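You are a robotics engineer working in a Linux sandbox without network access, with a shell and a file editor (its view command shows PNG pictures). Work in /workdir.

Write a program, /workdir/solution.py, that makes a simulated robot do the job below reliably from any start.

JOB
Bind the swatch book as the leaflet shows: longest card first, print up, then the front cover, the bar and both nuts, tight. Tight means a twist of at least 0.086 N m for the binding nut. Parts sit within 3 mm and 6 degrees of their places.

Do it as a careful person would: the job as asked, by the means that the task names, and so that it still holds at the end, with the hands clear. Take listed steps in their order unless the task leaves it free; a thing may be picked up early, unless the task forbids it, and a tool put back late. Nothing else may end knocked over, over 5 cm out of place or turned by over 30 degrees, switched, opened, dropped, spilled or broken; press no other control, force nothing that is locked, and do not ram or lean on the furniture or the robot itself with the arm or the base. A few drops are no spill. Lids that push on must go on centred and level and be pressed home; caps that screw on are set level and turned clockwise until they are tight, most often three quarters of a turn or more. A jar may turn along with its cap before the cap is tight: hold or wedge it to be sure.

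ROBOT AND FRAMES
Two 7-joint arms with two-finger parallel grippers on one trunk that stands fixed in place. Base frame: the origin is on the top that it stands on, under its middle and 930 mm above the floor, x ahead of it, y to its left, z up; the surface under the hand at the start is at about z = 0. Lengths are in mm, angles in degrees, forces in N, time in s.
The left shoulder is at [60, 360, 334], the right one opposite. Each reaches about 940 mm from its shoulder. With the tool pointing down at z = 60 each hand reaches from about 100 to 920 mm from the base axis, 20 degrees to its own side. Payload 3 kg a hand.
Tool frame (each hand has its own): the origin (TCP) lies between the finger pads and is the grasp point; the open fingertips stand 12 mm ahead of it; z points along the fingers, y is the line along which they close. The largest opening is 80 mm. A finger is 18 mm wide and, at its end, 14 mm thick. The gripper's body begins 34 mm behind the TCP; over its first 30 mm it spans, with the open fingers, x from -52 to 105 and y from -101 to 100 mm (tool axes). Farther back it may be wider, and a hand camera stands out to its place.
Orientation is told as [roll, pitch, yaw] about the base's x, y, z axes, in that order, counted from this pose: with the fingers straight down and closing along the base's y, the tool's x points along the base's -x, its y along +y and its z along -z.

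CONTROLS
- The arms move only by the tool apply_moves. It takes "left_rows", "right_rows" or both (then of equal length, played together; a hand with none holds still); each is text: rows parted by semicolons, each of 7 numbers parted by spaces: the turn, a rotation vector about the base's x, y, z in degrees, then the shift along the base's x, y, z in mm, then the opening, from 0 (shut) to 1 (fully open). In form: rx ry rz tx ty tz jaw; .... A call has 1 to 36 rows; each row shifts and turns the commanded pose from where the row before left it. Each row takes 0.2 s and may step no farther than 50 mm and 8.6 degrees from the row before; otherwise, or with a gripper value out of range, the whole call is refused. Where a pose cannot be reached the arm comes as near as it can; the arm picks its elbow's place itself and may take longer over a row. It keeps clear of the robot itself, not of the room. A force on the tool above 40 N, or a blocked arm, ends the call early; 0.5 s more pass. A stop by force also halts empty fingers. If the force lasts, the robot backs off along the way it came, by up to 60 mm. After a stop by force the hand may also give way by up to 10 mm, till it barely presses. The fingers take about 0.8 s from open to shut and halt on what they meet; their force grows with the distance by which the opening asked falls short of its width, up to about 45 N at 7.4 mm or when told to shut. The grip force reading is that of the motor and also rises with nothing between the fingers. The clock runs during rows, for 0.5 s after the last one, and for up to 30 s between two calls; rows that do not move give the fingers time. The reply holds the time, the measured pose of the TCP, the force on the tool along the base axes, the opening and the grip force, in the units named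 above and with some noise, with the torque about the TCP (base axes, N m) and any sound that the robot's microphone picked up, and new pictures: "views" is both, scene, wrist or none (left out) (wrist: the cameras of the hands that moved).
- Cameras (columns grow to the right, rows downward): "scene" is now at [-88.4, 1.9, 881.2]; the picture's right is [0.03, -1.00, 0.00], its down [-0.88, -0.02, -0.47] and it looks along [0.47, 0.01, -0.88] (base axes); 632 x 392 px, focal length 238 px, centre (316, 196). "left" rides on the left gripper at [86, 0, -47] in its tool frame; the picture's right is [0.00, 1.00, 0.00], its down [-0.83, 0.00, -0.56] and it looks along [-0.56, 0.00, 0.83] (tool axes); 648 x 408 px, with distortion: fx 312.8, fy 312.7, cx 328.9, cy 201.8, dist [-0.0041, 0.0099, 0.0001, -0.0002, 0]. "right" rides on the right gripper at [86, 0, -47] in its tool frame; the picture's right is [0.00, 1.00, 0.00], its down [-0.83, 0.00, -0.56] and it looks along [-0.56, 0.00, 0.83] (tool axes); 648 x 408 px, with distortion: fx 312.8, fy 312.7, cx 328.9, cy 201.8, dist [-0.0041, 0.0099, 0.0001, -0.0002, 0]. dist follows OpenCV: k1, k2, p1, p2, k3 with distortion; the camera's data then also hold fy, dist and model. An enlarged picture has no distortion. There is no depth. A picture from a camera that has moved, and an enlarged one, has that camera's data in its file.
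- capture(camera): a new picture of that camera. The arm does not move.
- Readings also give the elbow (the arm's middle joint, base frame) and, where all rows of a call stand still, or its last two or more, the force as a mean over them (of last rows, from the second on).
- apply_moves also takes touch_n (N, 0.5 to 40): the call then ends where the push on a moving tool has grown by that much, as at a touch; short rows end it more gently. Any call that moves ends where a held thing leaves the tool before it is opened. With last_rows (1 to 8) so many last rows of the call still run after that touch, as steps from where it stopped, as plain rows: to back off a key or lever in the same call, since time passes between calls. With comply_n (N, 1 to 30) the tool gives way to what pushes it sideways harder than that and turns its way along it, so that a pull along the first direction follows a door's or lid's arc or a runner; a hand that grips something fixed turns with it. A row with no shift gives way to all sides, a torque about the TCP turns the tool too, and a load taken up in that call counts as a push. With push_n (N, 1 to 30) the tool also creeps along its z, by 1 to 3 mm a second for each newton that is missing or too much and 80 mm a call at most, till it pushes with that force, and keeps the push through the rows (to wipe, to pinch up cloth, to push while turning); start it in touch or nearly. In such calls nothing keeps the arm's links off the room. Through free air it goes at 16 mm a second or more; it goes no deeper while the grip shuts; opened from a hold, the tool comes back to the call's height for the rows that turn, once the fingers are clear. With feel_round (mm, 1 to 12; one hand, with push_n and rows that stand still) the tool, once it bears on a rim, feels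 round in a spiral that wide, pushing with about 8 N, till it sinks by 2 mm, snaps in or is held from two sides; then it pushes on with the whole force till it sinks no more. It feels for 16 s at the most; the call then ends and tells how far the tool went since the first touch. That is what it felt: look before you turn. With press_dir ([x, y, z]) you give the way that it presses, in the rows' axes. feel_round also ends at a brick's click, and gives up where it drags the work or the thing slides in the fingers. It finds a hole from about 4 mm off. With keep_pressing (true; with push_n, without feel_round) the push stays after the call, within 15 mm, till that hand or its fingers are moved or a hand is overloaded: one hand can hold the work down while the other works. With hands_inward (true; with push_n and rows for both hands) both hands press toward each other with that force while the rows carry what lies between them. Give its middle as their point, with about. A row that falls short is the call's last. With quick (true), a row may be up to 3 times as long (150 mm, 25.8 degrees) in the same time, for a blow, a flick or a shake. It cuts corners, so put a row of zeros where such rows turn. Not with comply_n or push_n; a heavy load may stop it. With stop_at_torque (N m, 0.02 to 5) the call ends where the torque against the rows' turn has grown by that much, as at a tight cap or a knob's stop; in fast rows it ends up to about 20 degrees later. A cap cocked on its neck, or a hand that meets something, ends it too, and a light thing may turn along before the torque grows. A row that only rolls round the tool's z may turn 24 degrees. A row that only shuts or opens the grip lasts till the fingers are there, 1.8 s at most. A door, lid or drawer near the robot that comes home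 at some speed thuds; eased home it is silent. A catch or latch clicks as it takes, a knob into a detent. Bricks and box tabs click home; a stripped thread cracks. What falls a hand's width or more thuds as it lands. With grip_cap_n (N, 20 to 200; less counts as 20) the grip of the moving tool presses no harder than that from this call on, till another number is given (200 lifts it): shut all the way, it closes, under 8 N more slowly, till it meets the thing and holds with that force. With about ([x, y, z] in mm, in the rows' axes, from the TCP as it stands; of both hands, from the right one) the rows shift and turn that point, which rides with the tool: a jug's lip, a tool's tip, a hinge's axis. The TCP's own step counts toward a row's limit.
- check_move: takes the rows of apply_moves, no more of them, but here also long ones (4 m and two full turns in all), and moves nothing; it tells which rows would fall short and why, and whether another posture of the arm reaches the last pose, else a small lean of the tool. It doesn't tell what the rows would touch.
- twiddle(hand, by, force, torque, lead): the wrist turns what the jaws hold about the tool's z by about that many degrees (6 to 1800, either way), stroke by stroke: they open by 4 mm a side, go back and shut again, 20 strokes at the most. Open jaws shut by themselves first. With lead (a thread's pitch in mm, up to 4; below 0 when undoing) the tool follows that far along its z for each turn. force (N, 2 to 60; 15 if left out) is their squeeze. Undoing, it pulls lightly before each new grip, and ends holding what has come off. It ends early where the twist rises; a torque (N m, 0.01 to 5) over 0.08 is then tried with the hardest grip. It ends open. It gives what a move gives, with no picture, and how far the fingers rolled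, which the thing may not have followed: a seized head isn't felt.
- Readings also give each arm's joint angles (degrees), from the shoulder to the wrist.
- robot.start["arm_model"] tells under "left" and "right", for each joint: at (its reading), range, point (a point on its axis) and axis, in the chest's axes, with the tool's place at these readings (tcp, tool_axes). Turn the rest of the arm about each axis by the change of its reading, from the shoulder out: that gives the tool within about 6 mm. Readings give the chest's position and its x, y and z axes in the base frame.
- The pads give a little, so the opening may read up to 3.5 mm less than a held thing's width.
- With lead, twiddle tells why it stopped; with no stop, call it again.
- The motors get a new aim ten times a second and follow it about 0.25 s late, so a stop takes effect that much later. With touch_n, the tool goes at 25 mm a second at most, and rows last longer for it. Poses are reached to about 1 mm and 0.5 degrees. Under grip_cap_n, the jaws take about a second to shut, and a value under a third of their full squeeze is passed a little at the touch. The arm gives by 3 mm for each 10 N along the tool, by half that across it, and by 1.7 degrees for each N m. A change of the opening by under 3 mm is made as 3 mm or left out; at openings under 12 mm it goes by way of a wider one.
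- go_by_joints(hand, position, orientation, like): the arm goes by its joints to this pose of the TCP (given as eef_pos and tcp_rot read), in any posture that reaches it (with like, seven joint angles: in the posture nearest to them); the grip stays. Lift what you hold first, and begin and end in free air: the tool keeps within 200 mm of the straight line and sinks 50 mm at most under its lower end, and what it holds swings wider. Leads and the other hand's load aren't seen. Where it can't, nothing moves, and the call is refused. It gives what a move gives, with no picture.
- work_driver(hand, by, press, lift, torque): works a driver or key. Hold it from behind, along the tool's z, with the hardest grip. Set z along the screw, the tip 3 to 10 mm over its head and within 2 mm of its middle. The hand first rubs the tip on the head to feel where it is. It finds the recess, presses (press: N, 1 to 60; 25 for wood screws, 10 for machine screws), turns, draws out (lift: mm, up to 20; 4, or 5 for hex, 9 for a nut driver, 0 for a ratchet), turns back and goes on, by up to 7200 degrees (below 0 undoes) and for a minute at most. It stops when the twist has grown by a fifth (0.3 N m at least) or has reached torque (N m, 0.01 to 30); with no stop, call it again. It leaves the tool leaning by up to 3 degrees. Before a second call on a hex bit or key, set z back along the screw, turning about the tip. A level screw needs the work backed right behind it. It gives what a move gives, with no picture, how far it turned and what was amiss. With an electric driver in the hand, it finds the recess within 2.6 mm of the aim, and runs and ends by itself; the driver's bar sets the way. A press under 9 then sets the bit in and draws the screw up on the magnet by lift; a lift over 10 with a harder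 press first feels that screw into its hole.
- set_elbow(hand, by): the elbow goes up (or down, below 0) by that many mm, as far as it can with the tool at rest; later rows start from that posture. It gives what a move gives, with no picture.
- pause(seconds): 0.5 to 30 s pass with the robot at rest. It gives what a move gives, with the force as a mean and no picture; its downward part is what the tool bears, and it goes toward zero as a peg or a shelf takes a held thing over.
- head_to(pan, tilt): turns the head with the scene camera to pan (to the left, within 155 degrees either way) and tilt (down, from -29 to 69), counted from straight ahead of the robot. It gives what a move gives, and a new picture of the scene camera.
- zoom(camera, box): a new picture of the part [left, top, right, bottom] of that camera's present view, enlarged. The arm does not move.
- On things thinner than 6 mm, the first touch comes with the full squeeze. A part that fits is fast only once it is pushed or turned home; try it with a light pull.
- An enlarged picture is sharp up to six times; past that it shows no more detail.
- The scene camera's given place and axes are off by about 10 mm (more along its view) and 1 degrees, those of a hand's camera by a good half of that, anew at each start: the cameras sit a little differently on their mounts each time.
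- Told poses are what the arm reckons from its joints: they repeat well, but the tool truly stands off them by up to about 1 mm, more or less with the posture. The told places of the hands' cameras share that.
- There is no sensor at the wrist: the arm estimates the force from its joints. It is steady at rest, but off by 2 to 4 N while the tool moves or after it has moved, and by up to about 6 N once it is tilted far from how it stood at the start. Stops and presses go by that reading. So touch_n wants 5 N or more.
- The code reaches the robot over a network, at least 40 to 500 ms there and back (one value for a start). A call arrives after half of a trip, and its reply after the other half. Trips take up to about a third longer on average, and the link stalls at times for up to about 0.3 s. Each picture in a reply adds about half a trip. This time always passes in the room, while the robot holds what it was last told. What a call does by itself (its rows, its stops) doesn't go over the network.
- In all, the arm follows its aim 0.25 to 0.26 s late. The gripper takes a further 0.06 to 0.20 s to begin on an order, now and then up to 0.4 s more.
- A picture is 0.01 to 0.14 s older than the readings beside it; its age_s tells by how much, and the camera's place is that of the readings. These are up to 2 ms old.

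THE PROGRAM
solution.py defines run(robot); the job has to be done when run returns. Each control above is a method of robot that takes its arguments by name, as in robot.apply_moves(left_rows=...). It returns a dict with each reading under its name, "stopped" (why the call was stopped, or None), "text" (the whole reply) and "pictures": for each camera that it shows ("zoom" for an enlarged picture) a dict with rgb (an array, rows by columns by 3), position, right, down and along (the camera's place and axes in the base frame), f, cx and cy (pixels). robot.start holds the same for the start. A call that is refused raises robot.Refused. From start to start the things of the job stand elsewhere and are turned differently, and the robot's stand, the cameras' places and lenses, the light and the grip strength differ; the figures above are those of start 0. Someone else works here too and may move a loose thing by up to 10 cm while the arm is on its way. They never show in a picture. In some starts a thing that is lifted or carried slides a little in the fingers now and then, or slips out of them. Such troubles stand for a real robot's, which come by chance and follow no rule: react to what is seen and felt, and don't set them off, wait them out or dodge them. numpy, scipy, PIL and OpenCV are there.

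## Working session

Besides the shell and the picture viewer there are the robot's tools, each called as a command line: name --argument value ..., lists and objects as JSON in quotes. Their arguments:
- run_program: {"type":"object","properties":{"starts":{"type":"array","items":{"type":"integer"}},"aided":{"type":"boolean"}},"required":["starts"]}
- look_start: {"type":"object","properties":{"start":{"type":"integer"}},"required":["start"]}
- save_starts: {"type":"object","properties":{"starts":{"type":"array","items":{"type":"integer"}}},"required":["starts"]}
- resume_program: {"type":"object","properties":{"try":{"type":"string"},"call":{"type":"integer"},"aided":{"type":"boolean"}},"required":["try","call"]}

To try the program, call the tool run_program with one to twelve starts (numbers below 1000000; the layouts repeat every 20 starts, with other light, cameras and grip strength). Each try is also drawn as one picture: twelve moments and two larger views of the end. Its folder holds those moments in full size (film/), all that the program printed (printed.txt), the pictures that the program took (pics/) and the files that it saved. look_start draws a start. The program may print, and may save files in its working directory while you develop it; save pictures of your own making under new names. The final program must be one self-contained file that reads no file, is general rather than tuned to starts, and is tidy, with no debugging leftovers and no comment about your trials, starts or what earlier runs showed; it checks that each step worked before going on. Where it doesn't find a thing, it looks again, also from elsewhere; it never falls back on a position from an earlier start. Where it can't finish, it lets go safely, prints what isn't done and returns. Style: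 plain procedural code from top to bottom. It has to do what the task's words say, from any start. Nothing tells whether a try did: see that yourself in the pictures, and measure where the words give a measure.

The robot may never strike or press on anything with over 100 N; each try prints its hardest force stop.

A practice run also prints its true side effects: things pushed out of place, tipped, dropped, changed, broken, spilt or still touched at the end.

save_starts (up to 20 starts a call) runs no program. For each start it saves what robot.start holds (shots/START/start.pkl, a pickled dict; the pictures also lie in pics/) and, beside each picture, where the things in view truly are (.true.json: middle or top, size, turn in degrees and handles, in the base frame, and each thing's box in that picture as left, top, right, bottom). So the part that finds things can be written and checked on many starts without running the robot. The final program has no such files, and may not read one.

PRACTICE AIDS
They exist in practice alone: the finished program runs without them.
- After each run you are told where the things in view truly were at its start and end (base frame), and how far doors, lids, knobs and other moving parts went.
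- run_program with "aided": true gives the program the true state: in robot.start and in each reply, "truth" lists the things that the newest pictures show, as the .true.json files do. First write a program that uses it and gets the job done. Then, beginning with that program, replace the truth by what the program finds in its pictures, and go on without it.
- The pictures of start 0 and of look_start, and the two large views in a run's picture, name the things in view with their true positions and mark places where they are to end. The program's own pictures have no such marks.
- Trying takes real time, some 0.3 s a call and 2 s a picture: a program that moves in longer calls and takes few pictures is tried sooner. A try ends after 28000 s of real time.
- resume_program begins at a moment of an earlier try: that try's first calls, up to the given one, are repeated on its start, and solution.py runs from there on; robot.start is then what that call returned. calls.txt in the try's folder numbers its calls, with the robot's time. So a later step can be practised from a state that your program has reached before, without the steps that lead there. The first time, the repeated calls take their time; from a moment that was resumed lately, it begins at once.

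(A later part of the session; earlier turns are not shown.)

View /tmp/m5.png

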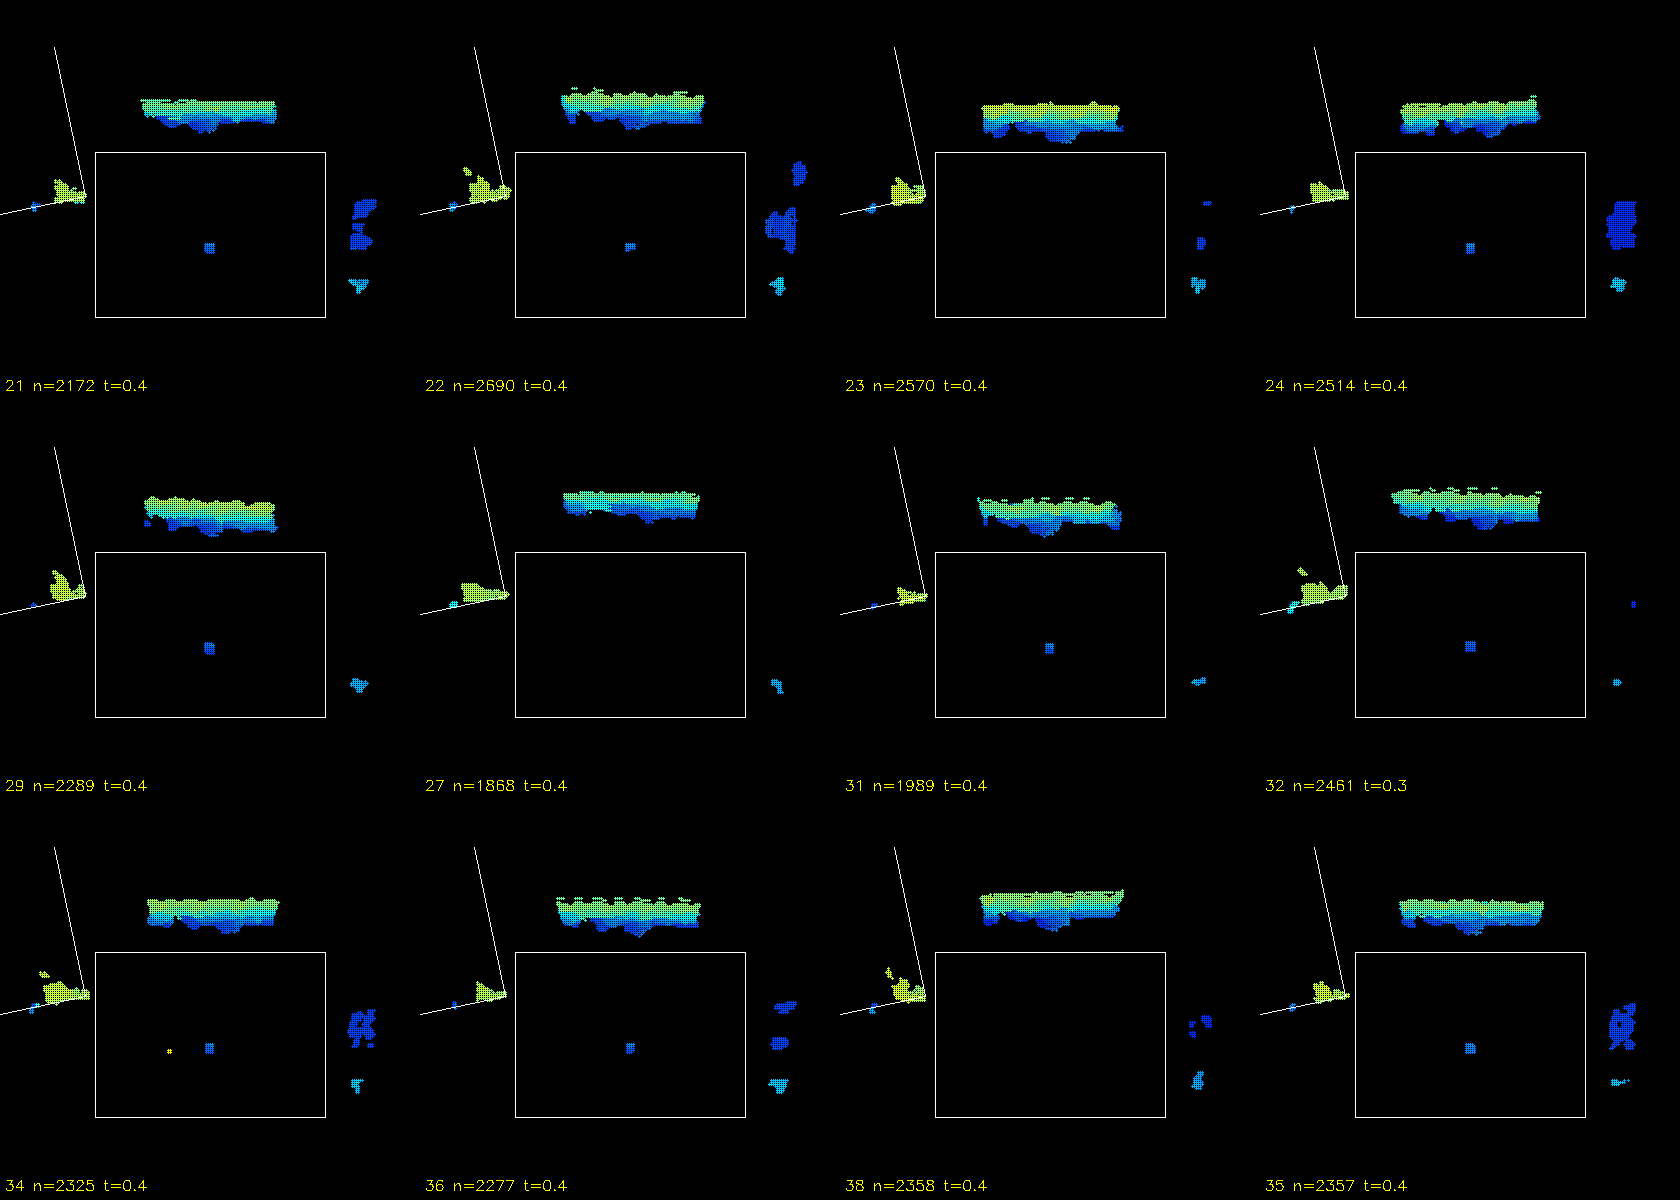

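```bash
cd /workdir && ls -la . src dev && cat src/a_head.py
```

```text
.:
total 36
drwxr-xr-x  8 agent agent 4096 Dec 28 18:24 .
drwxr-xr-x 22 root  root  4096 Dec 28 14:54 ..
drwxr-xr-x  2 agent agent 4096 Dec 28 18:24 dev
drwxr-xr-x  2 agent agent 4096 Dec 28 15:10 pics
drwxr-xr-x 29 agent agent 4096 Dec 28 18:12 runs
drwxr-xr-x 22 agent agent 4096 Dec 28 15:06 shots
-rw-r--r--  1 agent agent 3906 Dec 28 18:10 solution.py
drwxr-xr-x  2 agent agent 4096 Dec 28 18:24 src
drwxr-xr-x  3 agent agent 4096 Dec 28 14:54 start0

dev:
total 44
drwxr-xr-x 2 agent agent 4096 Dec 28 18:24 .
drwxr-xr-x 8 agent agent 4096 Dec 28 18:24 ..
-rw-r--r-- 1 agent agent 1395 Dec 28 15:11 lib0.py
-rw-r--r-- 1 agent agent 2660 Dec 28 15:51 lib1.py
-rw-r--r-- 1 agent agent  771 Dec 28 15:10 mont.py
-rw-r--r-- 1 agent agent 3315 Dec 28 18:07 t_cal.py
-rw-r--r-- 1 agent agent 1889 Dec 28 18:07 t_cal2.py
-rw-r--r-- 1 agent agent 2675 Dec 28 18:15 t_col.py
-rw-r--r-- 1 agent agent 2986 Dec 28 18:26 t_init.py
-rw-r--r-- 1 agent agent 4572 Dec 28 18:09 vis.py

src:
total 28
drwxr-xr-x 2 agent agent  4096 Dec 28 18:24 .
drwxr-xr-x 8 agent agent  4096 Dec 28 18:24 ..
-rw-r--r-- 1 agent agent 19420 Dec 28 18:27 a_head.py
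"""Binds the swatch book with the right hand and its camera.

The hand surveys the board, calibrates its camera on the parts that lie there, threads the
cards, the front cover and the bar onto the two posts, and screws both nuts tight.
Poses are 4 x 4 matrices in the base frame; lengths are in mm and angles in degrees.
A part's frame lies on its top face, midway between its holes, with x toward its bound end.
"""
from types import SimpleNamespace

import cv2
import numpy as np
from numpy.linalg import inv, norm
from scipy.spatial.transform import Rotation

# The kit.
CARD_LENGTHS = {"red": 160, "blue": 150, "green": 140, "white": 130, "purple": 120,
                "orange": 110, "yellow": 100}
HEAD = 37.0            # from the middle of the holes to a card's bound end
POST_X = 25.0          # from that middle to either hole or post
POST_HEIGHT = 43.0     # over the back cover
BOARD_TOP = 11.0
RISER = 8.0            # the cards wait on wooden strips of this height
LEAD = 0.8
TORQUE = 0.16          # N m; well over the 0.086 that counts as tight

# Colours against the board's: lightness, red-green and blue-yellow of the logarithms.
BOARD_COLOUR = (5.06, 0.08, -0.20)
COLOURS = {"board": (0, 0, 0), "shadow": (-0.8, -0.01, -0.02), "table": (-0.2, 0.02, 0.05),
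           "wood": (-0.35, 0.16, -0.38), "brass": (-0.73, 0.16, -1.05),
           "steel": (-0.26, -0.07, 0.16), "black": (-0.95, -0.07, 0.2),
           "red": (-0.97, 1.33, -0.76), "blue": (-0.44, -0.63, 0.93),
           "green": (-0.71, -0.84, 0.04), "white": (0.37, -0.05, 0.1),
           "purple": (-0.34, 0.32, 0.56), "orange": (-0.51, 0.45, -1.14),
           "yellow": (-0.19, 0.06, -1.24)}

# How far a part may be from where it is expected: x, y, z, roll, pitch, yaw.
LEVEL = (6, 6, 0.3, 0.1, 0.1, 5)
LOOSE = (8, 8, 8, 6, 6, 6)

world = SimpleNamespace()


# ---------------------------------------------------------------- geometry

def pose(shift=(0, 0, 0), turn=(0, 0, 0)):
    frame = np.eye(4)
    frame[:3, :3] = cv2.Rodrigues(np.radians(np.array(turn, float)))[0]
    frame[:3, 3] = shift
    return frame


def carry(frame, points):
    return np.asarray(points, float) @ frame[:3, :3].T + frame[:3, 3]


def raised(frame, height):
    return pose((0, 0, height)) @ frame


def turn_of(frame):
    return Rotation.from_matrix(frame[:3, :3]).as_rotvec(degrees=True)


def yaw_of(frame):
    return np.degrees(np.arctan2(frame[1, 0], frame[0, 0]))


def tilt_of(frame):
    return np.degrees(np.arccos(min(1.0, abs(frame[2, 2]))))


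def gap(one, other):
    """Distance and angle between two poses."""
    step = inv(one) @ other
    return norm(step[:3, 3]), norm(turn_of(step))


def grid(xs, ys, z=0.0):
    x, y = np.meshgrid(xs, ys)
    return np.dstack([x, y, np.full(x.shape, z)])


def solve(misfits, start, spread, scale, rounds=4):
    """Robust Gauss-Newton; the unknowns are expected to be within `spread` of zero."""
    x = np.array(start, float)
    prior = np.diag(1 / np.square(np.array(spread, float)))
    for _ in range(rounds):
        r = misfits(x)
        slope = np.column_stack([misfits(x + 0.01 * e) - r for e in np.eye(len(x))]) / 0.01
        weighted = slope.T / (scale ** 2 + r ** 2)
        x -= np.linalg.solve(weighted @ slope + prior, weighted @ r + prior @ x)
    return x


# ---------------------------------------------------------------- models of the parts

def rim(x, z, radius, outward, group, count):
    """Edge points of a circle: place, normal of the wall that meets it, number of the group."""
    angle = np.linspace(0, 2 * np.pi, count, endpoint=False)
    unit = np.column_stack([np.cos(angle), np.sin(angle), np.zeros(count)])
    return np.column_stack([unit * radius + (x, 0, z), unit * outward, np.full(count, group)])


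def plate(name, kind, colour, length, width, thick, rest):
    """A flat part; its edges come in three groups: sides, ends and holes."""
    head = length / 2 if kind == "bar" else HEAD
    tail = head - length
    edges = [(x, s * width / 2, 0, 0, s, 0, 0) for x in np.arange(tail + 2, head, 3) for s in (-1, 1)]
    edges += [(x, y, 0, s, 0, 0, 1) for y in np.arange(2 - width / 2, width / 2 - 1, 2)
              for x, s in ((tail, -1), (head, 1))]
    if kind != "back":
        edges = np.vstack([edges] + [rim(x, 0, 3, -1, 2, 24) for x in (POST_X, -POST_X)])
    face = grid(np.linspace(tail, head, length // 3), np.linspace(-width, width, width // 3) / 2)
    return SimpleNamespace(name=name, kind=kind, colour=colour, head=head, tail=tail, width=width,
                           thick=thick, rest=rest, edges=np.array(edges, float),
                           face=face.reshape(-1, 3), pose=None, done=False)


def nut(name):
    """A knurled nut; its edges are the two rims of its head and that of its bore."""
    face = np.vstack([rim(0, 0, radius, 1, 0, 16)[:, :3] for radius in (5, 7.5, 10)])
    edges = np.vstack([rim(0, 0, 9.95, 1, 0, 48), rim(0, -8, 9.9, 1, 1, 48),
                       rim(0, 0, 3.1, -1, 2, 24)])
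    return SimpleNamespace(name=name, kind="nut", colour="brass", head=10, tail=-10, width=20,
                           thick=12, rest=12, edges=edges, face=face, pose=None, done=False)


def make_kit():
    """The back cover, and the loose parts in the leaflet's order, each with its seat."""
    back = plate("back cover", "back", "black", 170, 54, 4, 4)
    colours = sorted(CARD_LENGTHS, key=CARD_LENGTHS.get, reverse=True)
    parts = [plate(c + " card", "card", c, CARD_LENGTHS[c], 48, 3, RISER + 3) for c in colours]
    parts.append(plate("front cover", "card", "black", 90, 48, 3, RISER + 3))
    parts.append(plate("bar", "bar", "steel", 72, 22, 8, 8))
    height = 0
    for part in parts:
        height += part.thick
        part.seat = pose((0, 0, height))
    for name, x in (("outer nut", POST_X), ("inner nut", -POST_X)):
        parts.append(nut(name))
        parts[-1].seat = pose((x, 0, height + 12))
    return back, parts


def middle_of(part):
    return pose(((part.head + part.tail) / 2, 0, 0))


def covers(part, points, margin):
    """Which points, given in the part's frame, lie over its outline grown by a margin."""
    x, y = points[..., 0], points[..., 1]
    if part.kind == "nut":
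        return np.hypot(x, y) < part.head + margin
    return (x > part.tail - margin) & (x < part.head + margin) & (abs(y) < part.width / 2 + margin)


def end_for_end(part, frame):
    return frame @ pose((part.head + part.tail, 0, 0), (0, 0, 180))


# ---------------------------------------------------------------- pictures

def project(view, points, mount=None):
    camera = view.tool @ (world.mount if mount is None else mount)
    local = (points - camera[:3, 3]) @ camera[:3, :3]
    flat = local[..., :2] / np.maximum(local[..., 2:], 5)
    r2 = np.minimum(flat[..., :1] ** 2 + flat[..., 1:] ** 2, 3)
    return flat * (1 + view.dist[0] * r2 + view.dist[1] * r2 ** 2) * view.focal + view.centre


def sample(image, pixels):
    mode = cv2.INTER_NEAREST if image.dtype == np.uint8 else cv2.INTER_LINEAR
    return cv2.remap(image, pixels.astype(np.float32), None, mode)


def tool_of(reply):
    frame = pose(reply["right_eef_pos"])
    frame[:3, :3] = Rotation.from_euler("xyz", reply["right_tcp_rot"], degrees=True).as_matrix()
    return frame @ pose(turn=(0, 180, 0))


def told_mount(reply):
    """The camera's pose on the tool as the robot tells it."""
    picture = reply["pictures"]["right"]
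    camera = pose(picture["position"])
    axes = np.column_stack([picture["right"], picture["down"], picture["along"]])
    camera[:3, :3] = Rotation.from_matrix(axes).as_matrix()
    return inv(tool_of(reply)) @ camera


def make_view(reply):
    picture = reply["pictures"]["right"]
    rgb = np.asarray(picture["rgb"], np.float32)
    view = SimpleNamespace(
        tool=tool_of(reply), focal=np.array([picture["f"], picture.get("fy", picture["f"])]),
        centre=np.array([picture["cx"], picture["cy"]]), dist=picture.get("dist", (0, 0)),
        log=np.log(cv2.GaussianBlur(rgb, (0, 0), 0.8) + 25),
        linear=cv2.GaussianBlur((rgb / 255) ** 2.2, (0, 0), 0.7),
        clear=np.zeros(rgb.shape[:2], np.uint8))
    view.clear[2:-2, 2:-2] = 1
    inner = reply["right_grip_width"] / 2
    for side in (-1, 1):
        corners = [(x, side * (inner + y), z) for x in (-12, 12)
                   for y, z in ((0, 14), (18, 14), (0, -14), (20, -40), (55, -40))]
        outline = project(view, carry(view.tool, corners)).round().astype(np.int32)
        cv2.fillConvexPoly(view.clear, cv2.convexHull(outline), 0)
    view.labels = name_colours(view)
    return view


def name_colours(view):
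    """For each pixel the number of the nearest of COLOURS, with the board as the reference."""
    tones = view.log @ np.float32([[1 / 3, 1, -0.5], [1 / 3, -1, -0.5], [1 / 3, 0, 1]])
    spots = project(view, carry(world.zone, grid(np.arange(-150, 151, 4), np.arange(-200, 201, 4))))
    found = sample(tones, spots)[sample(view.clear, spots) > 0]
    board = np.array(BOARD_COLOUR)
    for tolerance in (0.16, 0.1, 0.07):
        near = found[norm((found - board) * (0.2, 1, 1), axis=1) < tolerance]
        if len(near) > 50:
            board = np.median(near, axis=0)
    shades = list(enumerate(np.array(list(COLOURS.values()), float)))
    shades += [(number, 0.55 * tone + (0.1, 0, 0)) for number, tone in shades
               if list(COLOURS)[number] in CARD_LENGTHS and norm(tone[1:]) > 0.5]
    weight = np.float32([0.35, 1, 1])
    centres = np.float32([tone + board for _, tone in shades]) * weight
    nearest = ((tones * weight) @ centres.T - (centres ** 2).sum(axis=1) / 2).argmax(axis=2)
    return np.uint8([number for number, _ in shades])[nearest]


def shows(view, colour, points):
    """For a grid of points: which are in sight, and which of those show the colour."""
    pixels = project(view, points)
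    seen = sample(view.clear, pixels) > 0
    return seen, seen & (sample(view.labels, pixels) == list(COLOURS).index(colour))


def search(view, part, around, reach, turns):
    """The pose, in the plane of `around`, at which the part's outline best fits its colour."""
    step = 3.0 if reach > 100 else 1.5
    own = int((np.hypot(part.head - part.tail, part.width) / 2 + 9) / step)
    ticks = step * np.arange(-own - int(reach / step), own + int(reach / step) + 1)
    centre = around @ middle_of(part)
    points = carry(centre, grid(ticks, ticks))
    seen, match = shows(view, part.colour, points)
    rays = points - (view.tool @ world.mount)[:3, 3]
    for other in [world.back] + world.parts:
        if other is not part and other.colour == part.colour and other.pose is not None:
            there = points + rays * (other.pose[2, 3] - points[..., 2:]) / rays[..., 2:]
            if other.pose[2, 3] > around[2, 3] - 12 and part is not world.back:
                seen &= ~covers(other, carry(inv(other.pose), there), 3)
    signs = np.float32(seen) * np.where(match, np.float32(1), np.float32(-1))
    patch = grid(step * np.arange(-own, own + 1), step * np.arange(-own, own + 1))
    best, found = 0.35, None
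    for turn in [0] if part.kind == "nut" else turns:
        local = carry(middle_of(part) @ pose(turn=(0, 0, -turn)), patch)
        inside = covers(part, local, -1)
        ring = covers(part, local, 8) & ~covers(part, local, 2)
        score = cv2.filter2D(signs, -1, np.float32(inside / inside.sum() - 0.6 * ring / ring.sum()))
        _, top, _, (column, row) = cv2.minMaxLoc(score[own:-own, own:-own])
        if top > best:
            shift = (ticks[own + column], ticks[own + row], 0)
            best, found = top, centre @ pose(shift, (0, 0, turn)) @ inv(middle_of(part))
    return found


def trace_edges(view, part, frame, reach):
    """Finds the part's silhouette within `reach` pixels of where the pose puts it."""
    points, normals, groups = part.edges[:, :3], part.edges[:, 3:6], part.edges[:, 6]
    rays = points - (inv(frame) @ view.tool @ world.mount)[:3, 3]
    away = (rays * normals).sum(axis=1) / norm(rays, axis=1)
    keep = np.where(points[:, 2] < 0, -away, away) > 0.02
    points, normals, groups = points[keep], normals[keep], groups[keep]
    at = project(view, carry(frame, points))
    along = project(view, carry(frame, points + 0.1 * np.cross((0, 0, 1), normals))) - at
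    along /= norm(along, axis=1, keepdims=True) + 1e-9
    across = along[:, ::-1] * (1, -1)
    outward = project(view, carry(frame, points + 0.1 * normals)) - at
    across *= np.sign((across * outward).sum(axis=1, keepdims=True))
    steps = np.arange(-reach - 2.5, reach + 2.6, 0.5)
    line = at[:, None] + steps[:, None] * across[:, None]
    seen = sample(view.clear, line[:, 4:-4]).all(axis=1)
    log, linear = (sum(sample(image, line + k * along[:, None]) for k in (-1, 0, 1)) / 3
                   for image in (view.log, view.linear))
    contrast = norm(log[:, 6:-4] - log[:, 4:-6], axis=2)
    unlike = norm(log[:, 1:-9] - log[:, :3].mean(axis=1, keepdims=True), axis=2)
    coarse = (contrast * np.exp(-(unlike / 0.3) ** 2)).argmax(axis=1)
    rows = np.arange(len(points))
    window = coarse[:, None] + np.arange(1, 10)
    slope = norm(linear[rows[:, None], window + 1] - linear[rows[:, None], window - 1], axis=2)
    peak = slope[:, 1:-1].argmax(axis=1) + 1
    left, top, right = (slope[rows, peak + k] for k in (-1, 0, 1))
    fine = np.clip((left - right) / np.minimum(left - 2 * top + right, -1e-9) / 2, -1, 1)
    offset = steps[window[rows, peak]] + fine / 2
    good = seen & (contrast[rows, coarse] > 0.04)
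    return SimpleNamespace(view=view, points=points[good], groups=groups[good],
                           pixels=(at + offset[:, None] * across)[good], across=across[good],
                           sought=groups[seen])


def misfit(trace, frame, mount=None):
    offset = project(trace.view, carry(frame, trace.points), mount) - trace.pixels
    return (offset * trace.across).sum(axis=1)


def fit(views, part, guess, spread, reaches=(8, 4, 3)):
    """The part's pose from its edges, or None unless two of their groups bear it out."""
    def misfits(x):
        frame = guess @ pose(x[:3], x[3:])
        return np.concatenate([misfit(trace, frame) for trace in traces])

    x = np.zeros(6)
    for reach in reaches:
        traces = [trace_edges(view, part, guess @ pose(x[:3], x[3:]), reach) for view in views]
        x = solve(misfits, x, spread, reach / 5)
    hits = np.concatenate([trace.groups for trace in traces])[abs(misfits(x)) < 0.9]
    sought = np.concatenate([trace.sought for trace in traces])
    borne = sum((hits == group).sum() >= max(5, 0.45 * (sought == group).sum()) for group in range(3))
    return guess @ pose(x[:3], x[3:]) if borne >= 2 else None


def print_evidence(view, part, frame):
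    """How strongly the picture shows holes, posts and print where this pose puts them."""
    if part.kind == "back":
        groups = [grid((-POST_X, POST_X), [0], z) for z in (5, 15, 25, 35)]
    else:
        groups = [grid((-POST_X, POST_X), [0]),
                  grid(part.tail + np.arange(4, 10), np.r_[-12:-4, 5:13])]
    pixels = project(view, carry(frame, part.face[None]))
    plain = np.median(sample(view.log, pixels)[sample(view.clear, pixels) > 0], axis=0)
    evidence = 0
    for group in groups:
        pixels = project(view, carry(frame, group))
        evidence += np.mean(norm(sample(view.log, pixels) - plain, axis=2)
                            * sample(view.clear, pixels))
    return evidence


def detect(view, part):
    """Looks for the part anywhere on and around the board."""
    around = raised(world.zone, part.rest) @ inv(middle_of(part))
    rough = search(view, part, around, 330, range(-90, 90, 6))
    if rough is None:
        return None
    rough = search(view, part, rough, 4, np.arange(-3, 3.1, 1.5))
    if rough is None or part.kind in ("nut", "bar"):
        return rough
    return max(rough, end_for_end(part, rough), key=lambda frame: print_evidence(view, part, frame))


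def track(view, part, guess, spread, reach=16):
    """The part's pose if it is within `reach` of the guess."""
    rough = search(view, part, guess, reach, range(-6, 7, 3))
    return None if rough is None else fit([view], part, rough, spread)


def calibrate(views):
    """Fits the camera's mount and the places of the flat parts to all the views at once."""
    plates = [p for p in [world.back] + world.parts if p.kind != "nut" and p.pose is not None]
    start = world.mount

    def unpack(x):
        moves = zip(plates, x[6:].reshape(-1, 3))
        return (start @ pose(x[:3], x[3:6]),
                [part.pose @ pose((m[0], m[1], 0), (0, 0, m[2])) for part, m in moves])

    def misfits(x):
        mount, frames = unpack(x)
        return np.concatenate([misfit(trace, frames[k], mount) for k, trace in traces])

    traces = []
    for view in views:
        for k, part in enumerate(plates):
            frame = track(view, part, part.pose, (6, 6, 10, 1, 1, 3), 30)
            if frame is not None:
                traces.append((k, trace_edges(view, part, frame, 2)))
    if len({id(trace.view) for _, trace in traces}) < len(views):
        return False
    spread = (10, 10, 10, 1, 1, 1) + (20, 20, 5) * len(plates)
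    x = solve(misfits, np.zeros(len(spread)), spread, 20, 2)
    x = solve(misfits, x, spread, 2, 3)
    world.mount, frames = unpack(x)
    traces = [(k, trace_edges(view, part, frames[k], 3))
              for view in views for k, part in enumerate(plates)]
    traces = [(k, trace) for k, trace in traces if len(trace.points) > 10]
    x = solve(misfits, x, spread, 0.5, 3)
    if np.median(abs(misfits(x))) > 0.7:
        world.mount = start
        return False
    world.mount, frames = unpack(x)
    for part, frame in zip(plates, frames):
        part.pose = frame
    return True


def tall_things(views):
    """Points on whatever stands high around the board, by sweeping a plane through the views."""
    def local_mean(image):
        return cv2.blur(image, (7, 7))

    def texture(view, points):
        pixels = project(view, points)
        grey = sample(view.grey, pixels)
        grey -= local_mean(grey)
        return grey, local_mean(grey ** 2), local_mean(np.float32(sample(view.clear, pixels))) > 0.99

    for view in views:
        view.grey = view.log.mean(axis=2)
    camera = views[0].tool @ world.mount
    eye = camera[:3, 3]
    rays = grid(np.arange(-1.05, 1.05, 0.0064), np.arange(-0.65, 0.66, 0.0064), 1) @ camera[:3, :3].T
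    rays /= -rays[..., 2:]
    own, own_power, own_seen = texture(views[0], eye + 100 * rays)
    drops = 1 / np.linspace(1 / (eye[2] + 8), 1 / (eye[2] - 210), 60)
    scores = []
    for drop in drops:
        agreements = []
        for view in views[1:]:
            grey, power, seen = texture(view, eye + drop * rays)
            agreements.append(seen * local_mean(own * grey) / np.sqrt(own_power * power + 1e-8))
        scores.append(np.min(agreements, axis=0))
    level = np.argmax(scores, axis=0).astype(np.uint8)
    sure = own_seen & (np.max(scores, axis=0) > 0.8) & (own_power > 0.02 ** 2)
    sure &= cv2.absdiff(level, cv2.medianBlur(level, 5)) <= 1
    sure &= (drops[level] < eye[2] - 35) & (level < len(drops) - 1)
    sure = cv2.morphologyEx(np.uint8(sure), cv2.MORPH_OPEN, np.ones((3, 3), np.uint8)) > 0
    points = (eye + drops[level][..., None] * rays)[sure]
    return 4 * np.unique(np.round(points / 4), axis=0)
```

```bash
cd /workdir && cat dev/t_init.py dev/lib1.py && ls runs
```

```text
import sys,pickle,time; sys.path.insert(0,'src')
from a_head import *
import a_head as A
np.set_printoptions(precision=2,suppress=True,linewidth=200)
def reply(e): return {'right_eef_pos':e['pos'],'right_tcp_rot':e['rot'],'right_grip_width':e['width'],'pictures':{'right':e['pic']}}
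def truths(log):
    T={}
    for e in log:
        for t in e['truth']:
            if t['name']=='binding nut': T.setdefault('nuts',set()).add(tuple(t['centre']))
            else: T[t['name'].replace(' sample','').replace('binding ','')]=t
    return T
def err(p,frame,T):
    if frame is None: return np.full(4,np.nan)
    c=(frame@middle_of(p))[:3,3]
    if p.kind=='nut': t=min(T['nuts'],key=lambda t:norm(c[:2]-t[:2])); return np.r_[c-t-(0,0,6),0]
    t=T[p.name]; m=180 if p.kind=='bar' else 360
    return np.r_[c[:2]-t['centre'][:2],c[2]-11-p.rest,(yaw_of(frame)-t['yaw']-90+m/2)%m-m/2]
def init(s,verbose=True):
    d=pickle.load(open(f'runs/012_start{s}/log.pkl','rb')); log=d['log']; T=truths(log); R={e['tag']:reply(e) for e in log}
    world.mount=told_mount(d['start']); m0=world.mount; world.zone=pose((370,0,BOARD_TOP)); world.back,world.parts=make_kit(); allp=[world.back]+world.parts
    t0=time.process_time()
    v=make_view(R['first'])
    for p in allp: p.pose=detect(v,p)
    E=np.array([err(p,p.pose,T) for p in allp]); t1=time.process_time()
    E[:,:2]-=np.nanmedian(E[:,:2],0)
    if verbose: print(s,'first: max dev',np.max(abs(E),0),'t %.1f'%(t1-t0),end=' ')
    c=np.mean([(p.pose@middle_of(p))[:3,3] for p in allp if p.pose is not None and p.kind=='card'],0); world.zone=pose((c[0],c[1],BOARD_TOP))
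    views=[make_view(R[k]) for k in ('s3','s1','s2','y0','y90','y180lean')]
    ok=calibrate(views); t2=time.process_time()
    dm=inv(m0)@world.mount
    E=np.array([err(p,p.pose,T) for p in allp[:10]])
    if verbose: print('cal',ok,dm[:3,3],turn_of(dm),'t %.1f'%(t2-t1),'mean',E.mean(0),'sd',E.std(0))
    return R,T,views
if __name__=='__main__':
  for s in map(int,sys.argv[1:]):
    R,T,views=init(s)
    for tag,k in (('white',3),('red',0),('cover',7),('nuts',8),('nuts',9),('nuts',10)):
        v=make_view(R[tag]); p=world.parts[k]
        print('    ',p.name.ljust(12),err(p,track(v,p,p.pose,LEVEL),T),err(p,f:=track(v,p,p.pose,LOOSE),T),None if f is None else tilt_of(f).round(1))
def crop(view,part,frame,half,k,reach=2):
    rgb=np.clip(np.exp(view.log)-25,0,255).astype(np.uint8) if not hasattr(view,'rgb') else view.rgb
    c=project(view,carry(frame,[0,0,-part.thick/2])); x0,y0=np.round(c).astype(int)-half
    M=np.array([[k,0,(-x0+.5)*k-.5],[0,k,(-y0+.5)*k-.5]],float)
    im=cv2.warpAffine(np.ascontiguousarray(rgb[...,::-1]),M,(2*half[0]*k,2*half[1]*k),flags=cv2.INTER_CUBIC)
    t=trace_edges(view,part,frame,reach)
    for p in project(view,carry(frame,t.points)): cv2.circle(im,tuple(np.round(M@np.r_[p,1]).astype(int)),1,(255,255,0),-1)
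    for p in t.pixels: cv2.circle(im,tuple(np.round(M@np.r_[p,1]).astype(int)),1,(0,0,255),-1)
    return im
import numpy as np, cv2, pickle
from scipy.spatial.transform import Rotation as Rot
def rpy(a): return Rot.from_euler('xyz', a, degrees=True)
class S: pass
def init(robot):
    S.last=robot.start; S.cmd={}; S.jaw={'left':1.,'right':1.}
    for h in ('left','right'): sync(h)
def sync(h): S.cmd[h]=(np.array(S.last[h+'_eef_pos'],float), rpy(S.last[h+'_tcp_rot']))
def show(tag,h='right'):
    L=S.last
    print(f"{L['time_s']:6.1f} {tag} ->", L[h+'_eef_pos'], L[h+'_tcp_rot'], 'F',L[h+'_force'],'T',L[h+'_wrist_torque'], 'w',L[h+'_grip_width'], L[h+'_gripper_force'], L['stopped'], [l for l in L['text'].split('\n') if ':' not in l or 'sound' in l or 'hear' in l])
def goto(robot, hand, p, r=None, jaw=None, views=None, step=45., still=0, **kw):
    p0,r0=S.cmd[hand]; r1=r0 if r is None else rpy(r)
    if jaw is not None: S.jaw[hand]=jaw
    dp=np.array(p,float)-p0; dr=(r1*r0.inv()).as_rotvec(degrees=True)
    n=max(1,int(np.ceil(max(np.linalg.norm(dp)/step,np.linalg.norm(dr)/8))))
    rows=[' '.join(f'{v:.4f}' for v in list(dr/n)+list(dp/n)+[S.jaw[hand]])]*n+[f'0 0 0 0 0 0 {S.jaw[hand]}']*still
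    a={hand+'_rows':';'.join(rows)}
    if views: a['views']=views
    S.last=robot.apply_moves(**a,**kw)
    S.cmd[hand]=(np.array(p,float),r1)
    if S.last['stopped']: sync(hand)
    show(f'{hand} {np.round(p,1).tolist()} {r}',hand)
    return S.last
def grip(robot,hand,jaw,**kw):
    return goto(robot,hand,S.cmd[hand][0],jaw=jaw,**kw)
def truth(*names):
    for t in S.last.get('truth',[]):
        if any(n in t['name'] for n in names): print('     truth',{k:v for k,v in t.items() if k not in('box','size')})
def proj(pic, P):
    d = np.array(P, float)-pic['position']
    return np.array([pic['cx']+pic['f']*(d@pic['right'])/(d@pic['along']), pic['cy']+pic['f']*(d@pic['down'])/(d@pic['along'])])
def zoom_at(robot, hand, P, k=4):
    u,v = proj(S.last['pictures'][hand], P)
    w,h=648/k,408/k
    l=min(max(u-w/2,0),648-w); t=min(max(v-h/2,0),408-h)
    return robot.zoom(camera=hand, box=[int(l),int(t),int(l+w),int(t+h)])
def rel(robot, hand, rows, **kw):
    S.last = robot.apply_moves(**{hand+'_rows': ';'.join(' '.join(f'{v:.4f}' for v in list(r)+[S.jaw[hand]]) for r in rows)}, **kw)
    p,r=S.cmd[hand]
    for q in rows:
        p=p+np.array(q[3:6]); r=Rot.from_rotvec(q[:3],degrees=True)*r
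    S.cmd[hand]=(p,r)
    if S.last['stopped'] or 'push_n' in kw: sync(hand)
    show(f'rel {len(rows)} {kw}',hand)
def extra():
    std=('left_','right_','chest','head pan','time_s','right joints','left joints')
    print('    TEXT',[l for l in S.last['text'].split('\n') if not l.startswith(std)], [k for k in S.last if not k.startswith(std)])
002_start7
003_start0
004_start0
005_start0
006_start0
007_start0
008_start0
009_start0
010_start0
011_start0
011_start15
011_start18
011_start5
011_start7
011_start9
012_start21
012_start22
012_start23
012_start24
012_start27
012_start29
012_start31
012_start32
012_start34
012_start35
012_start36
012_start38
```

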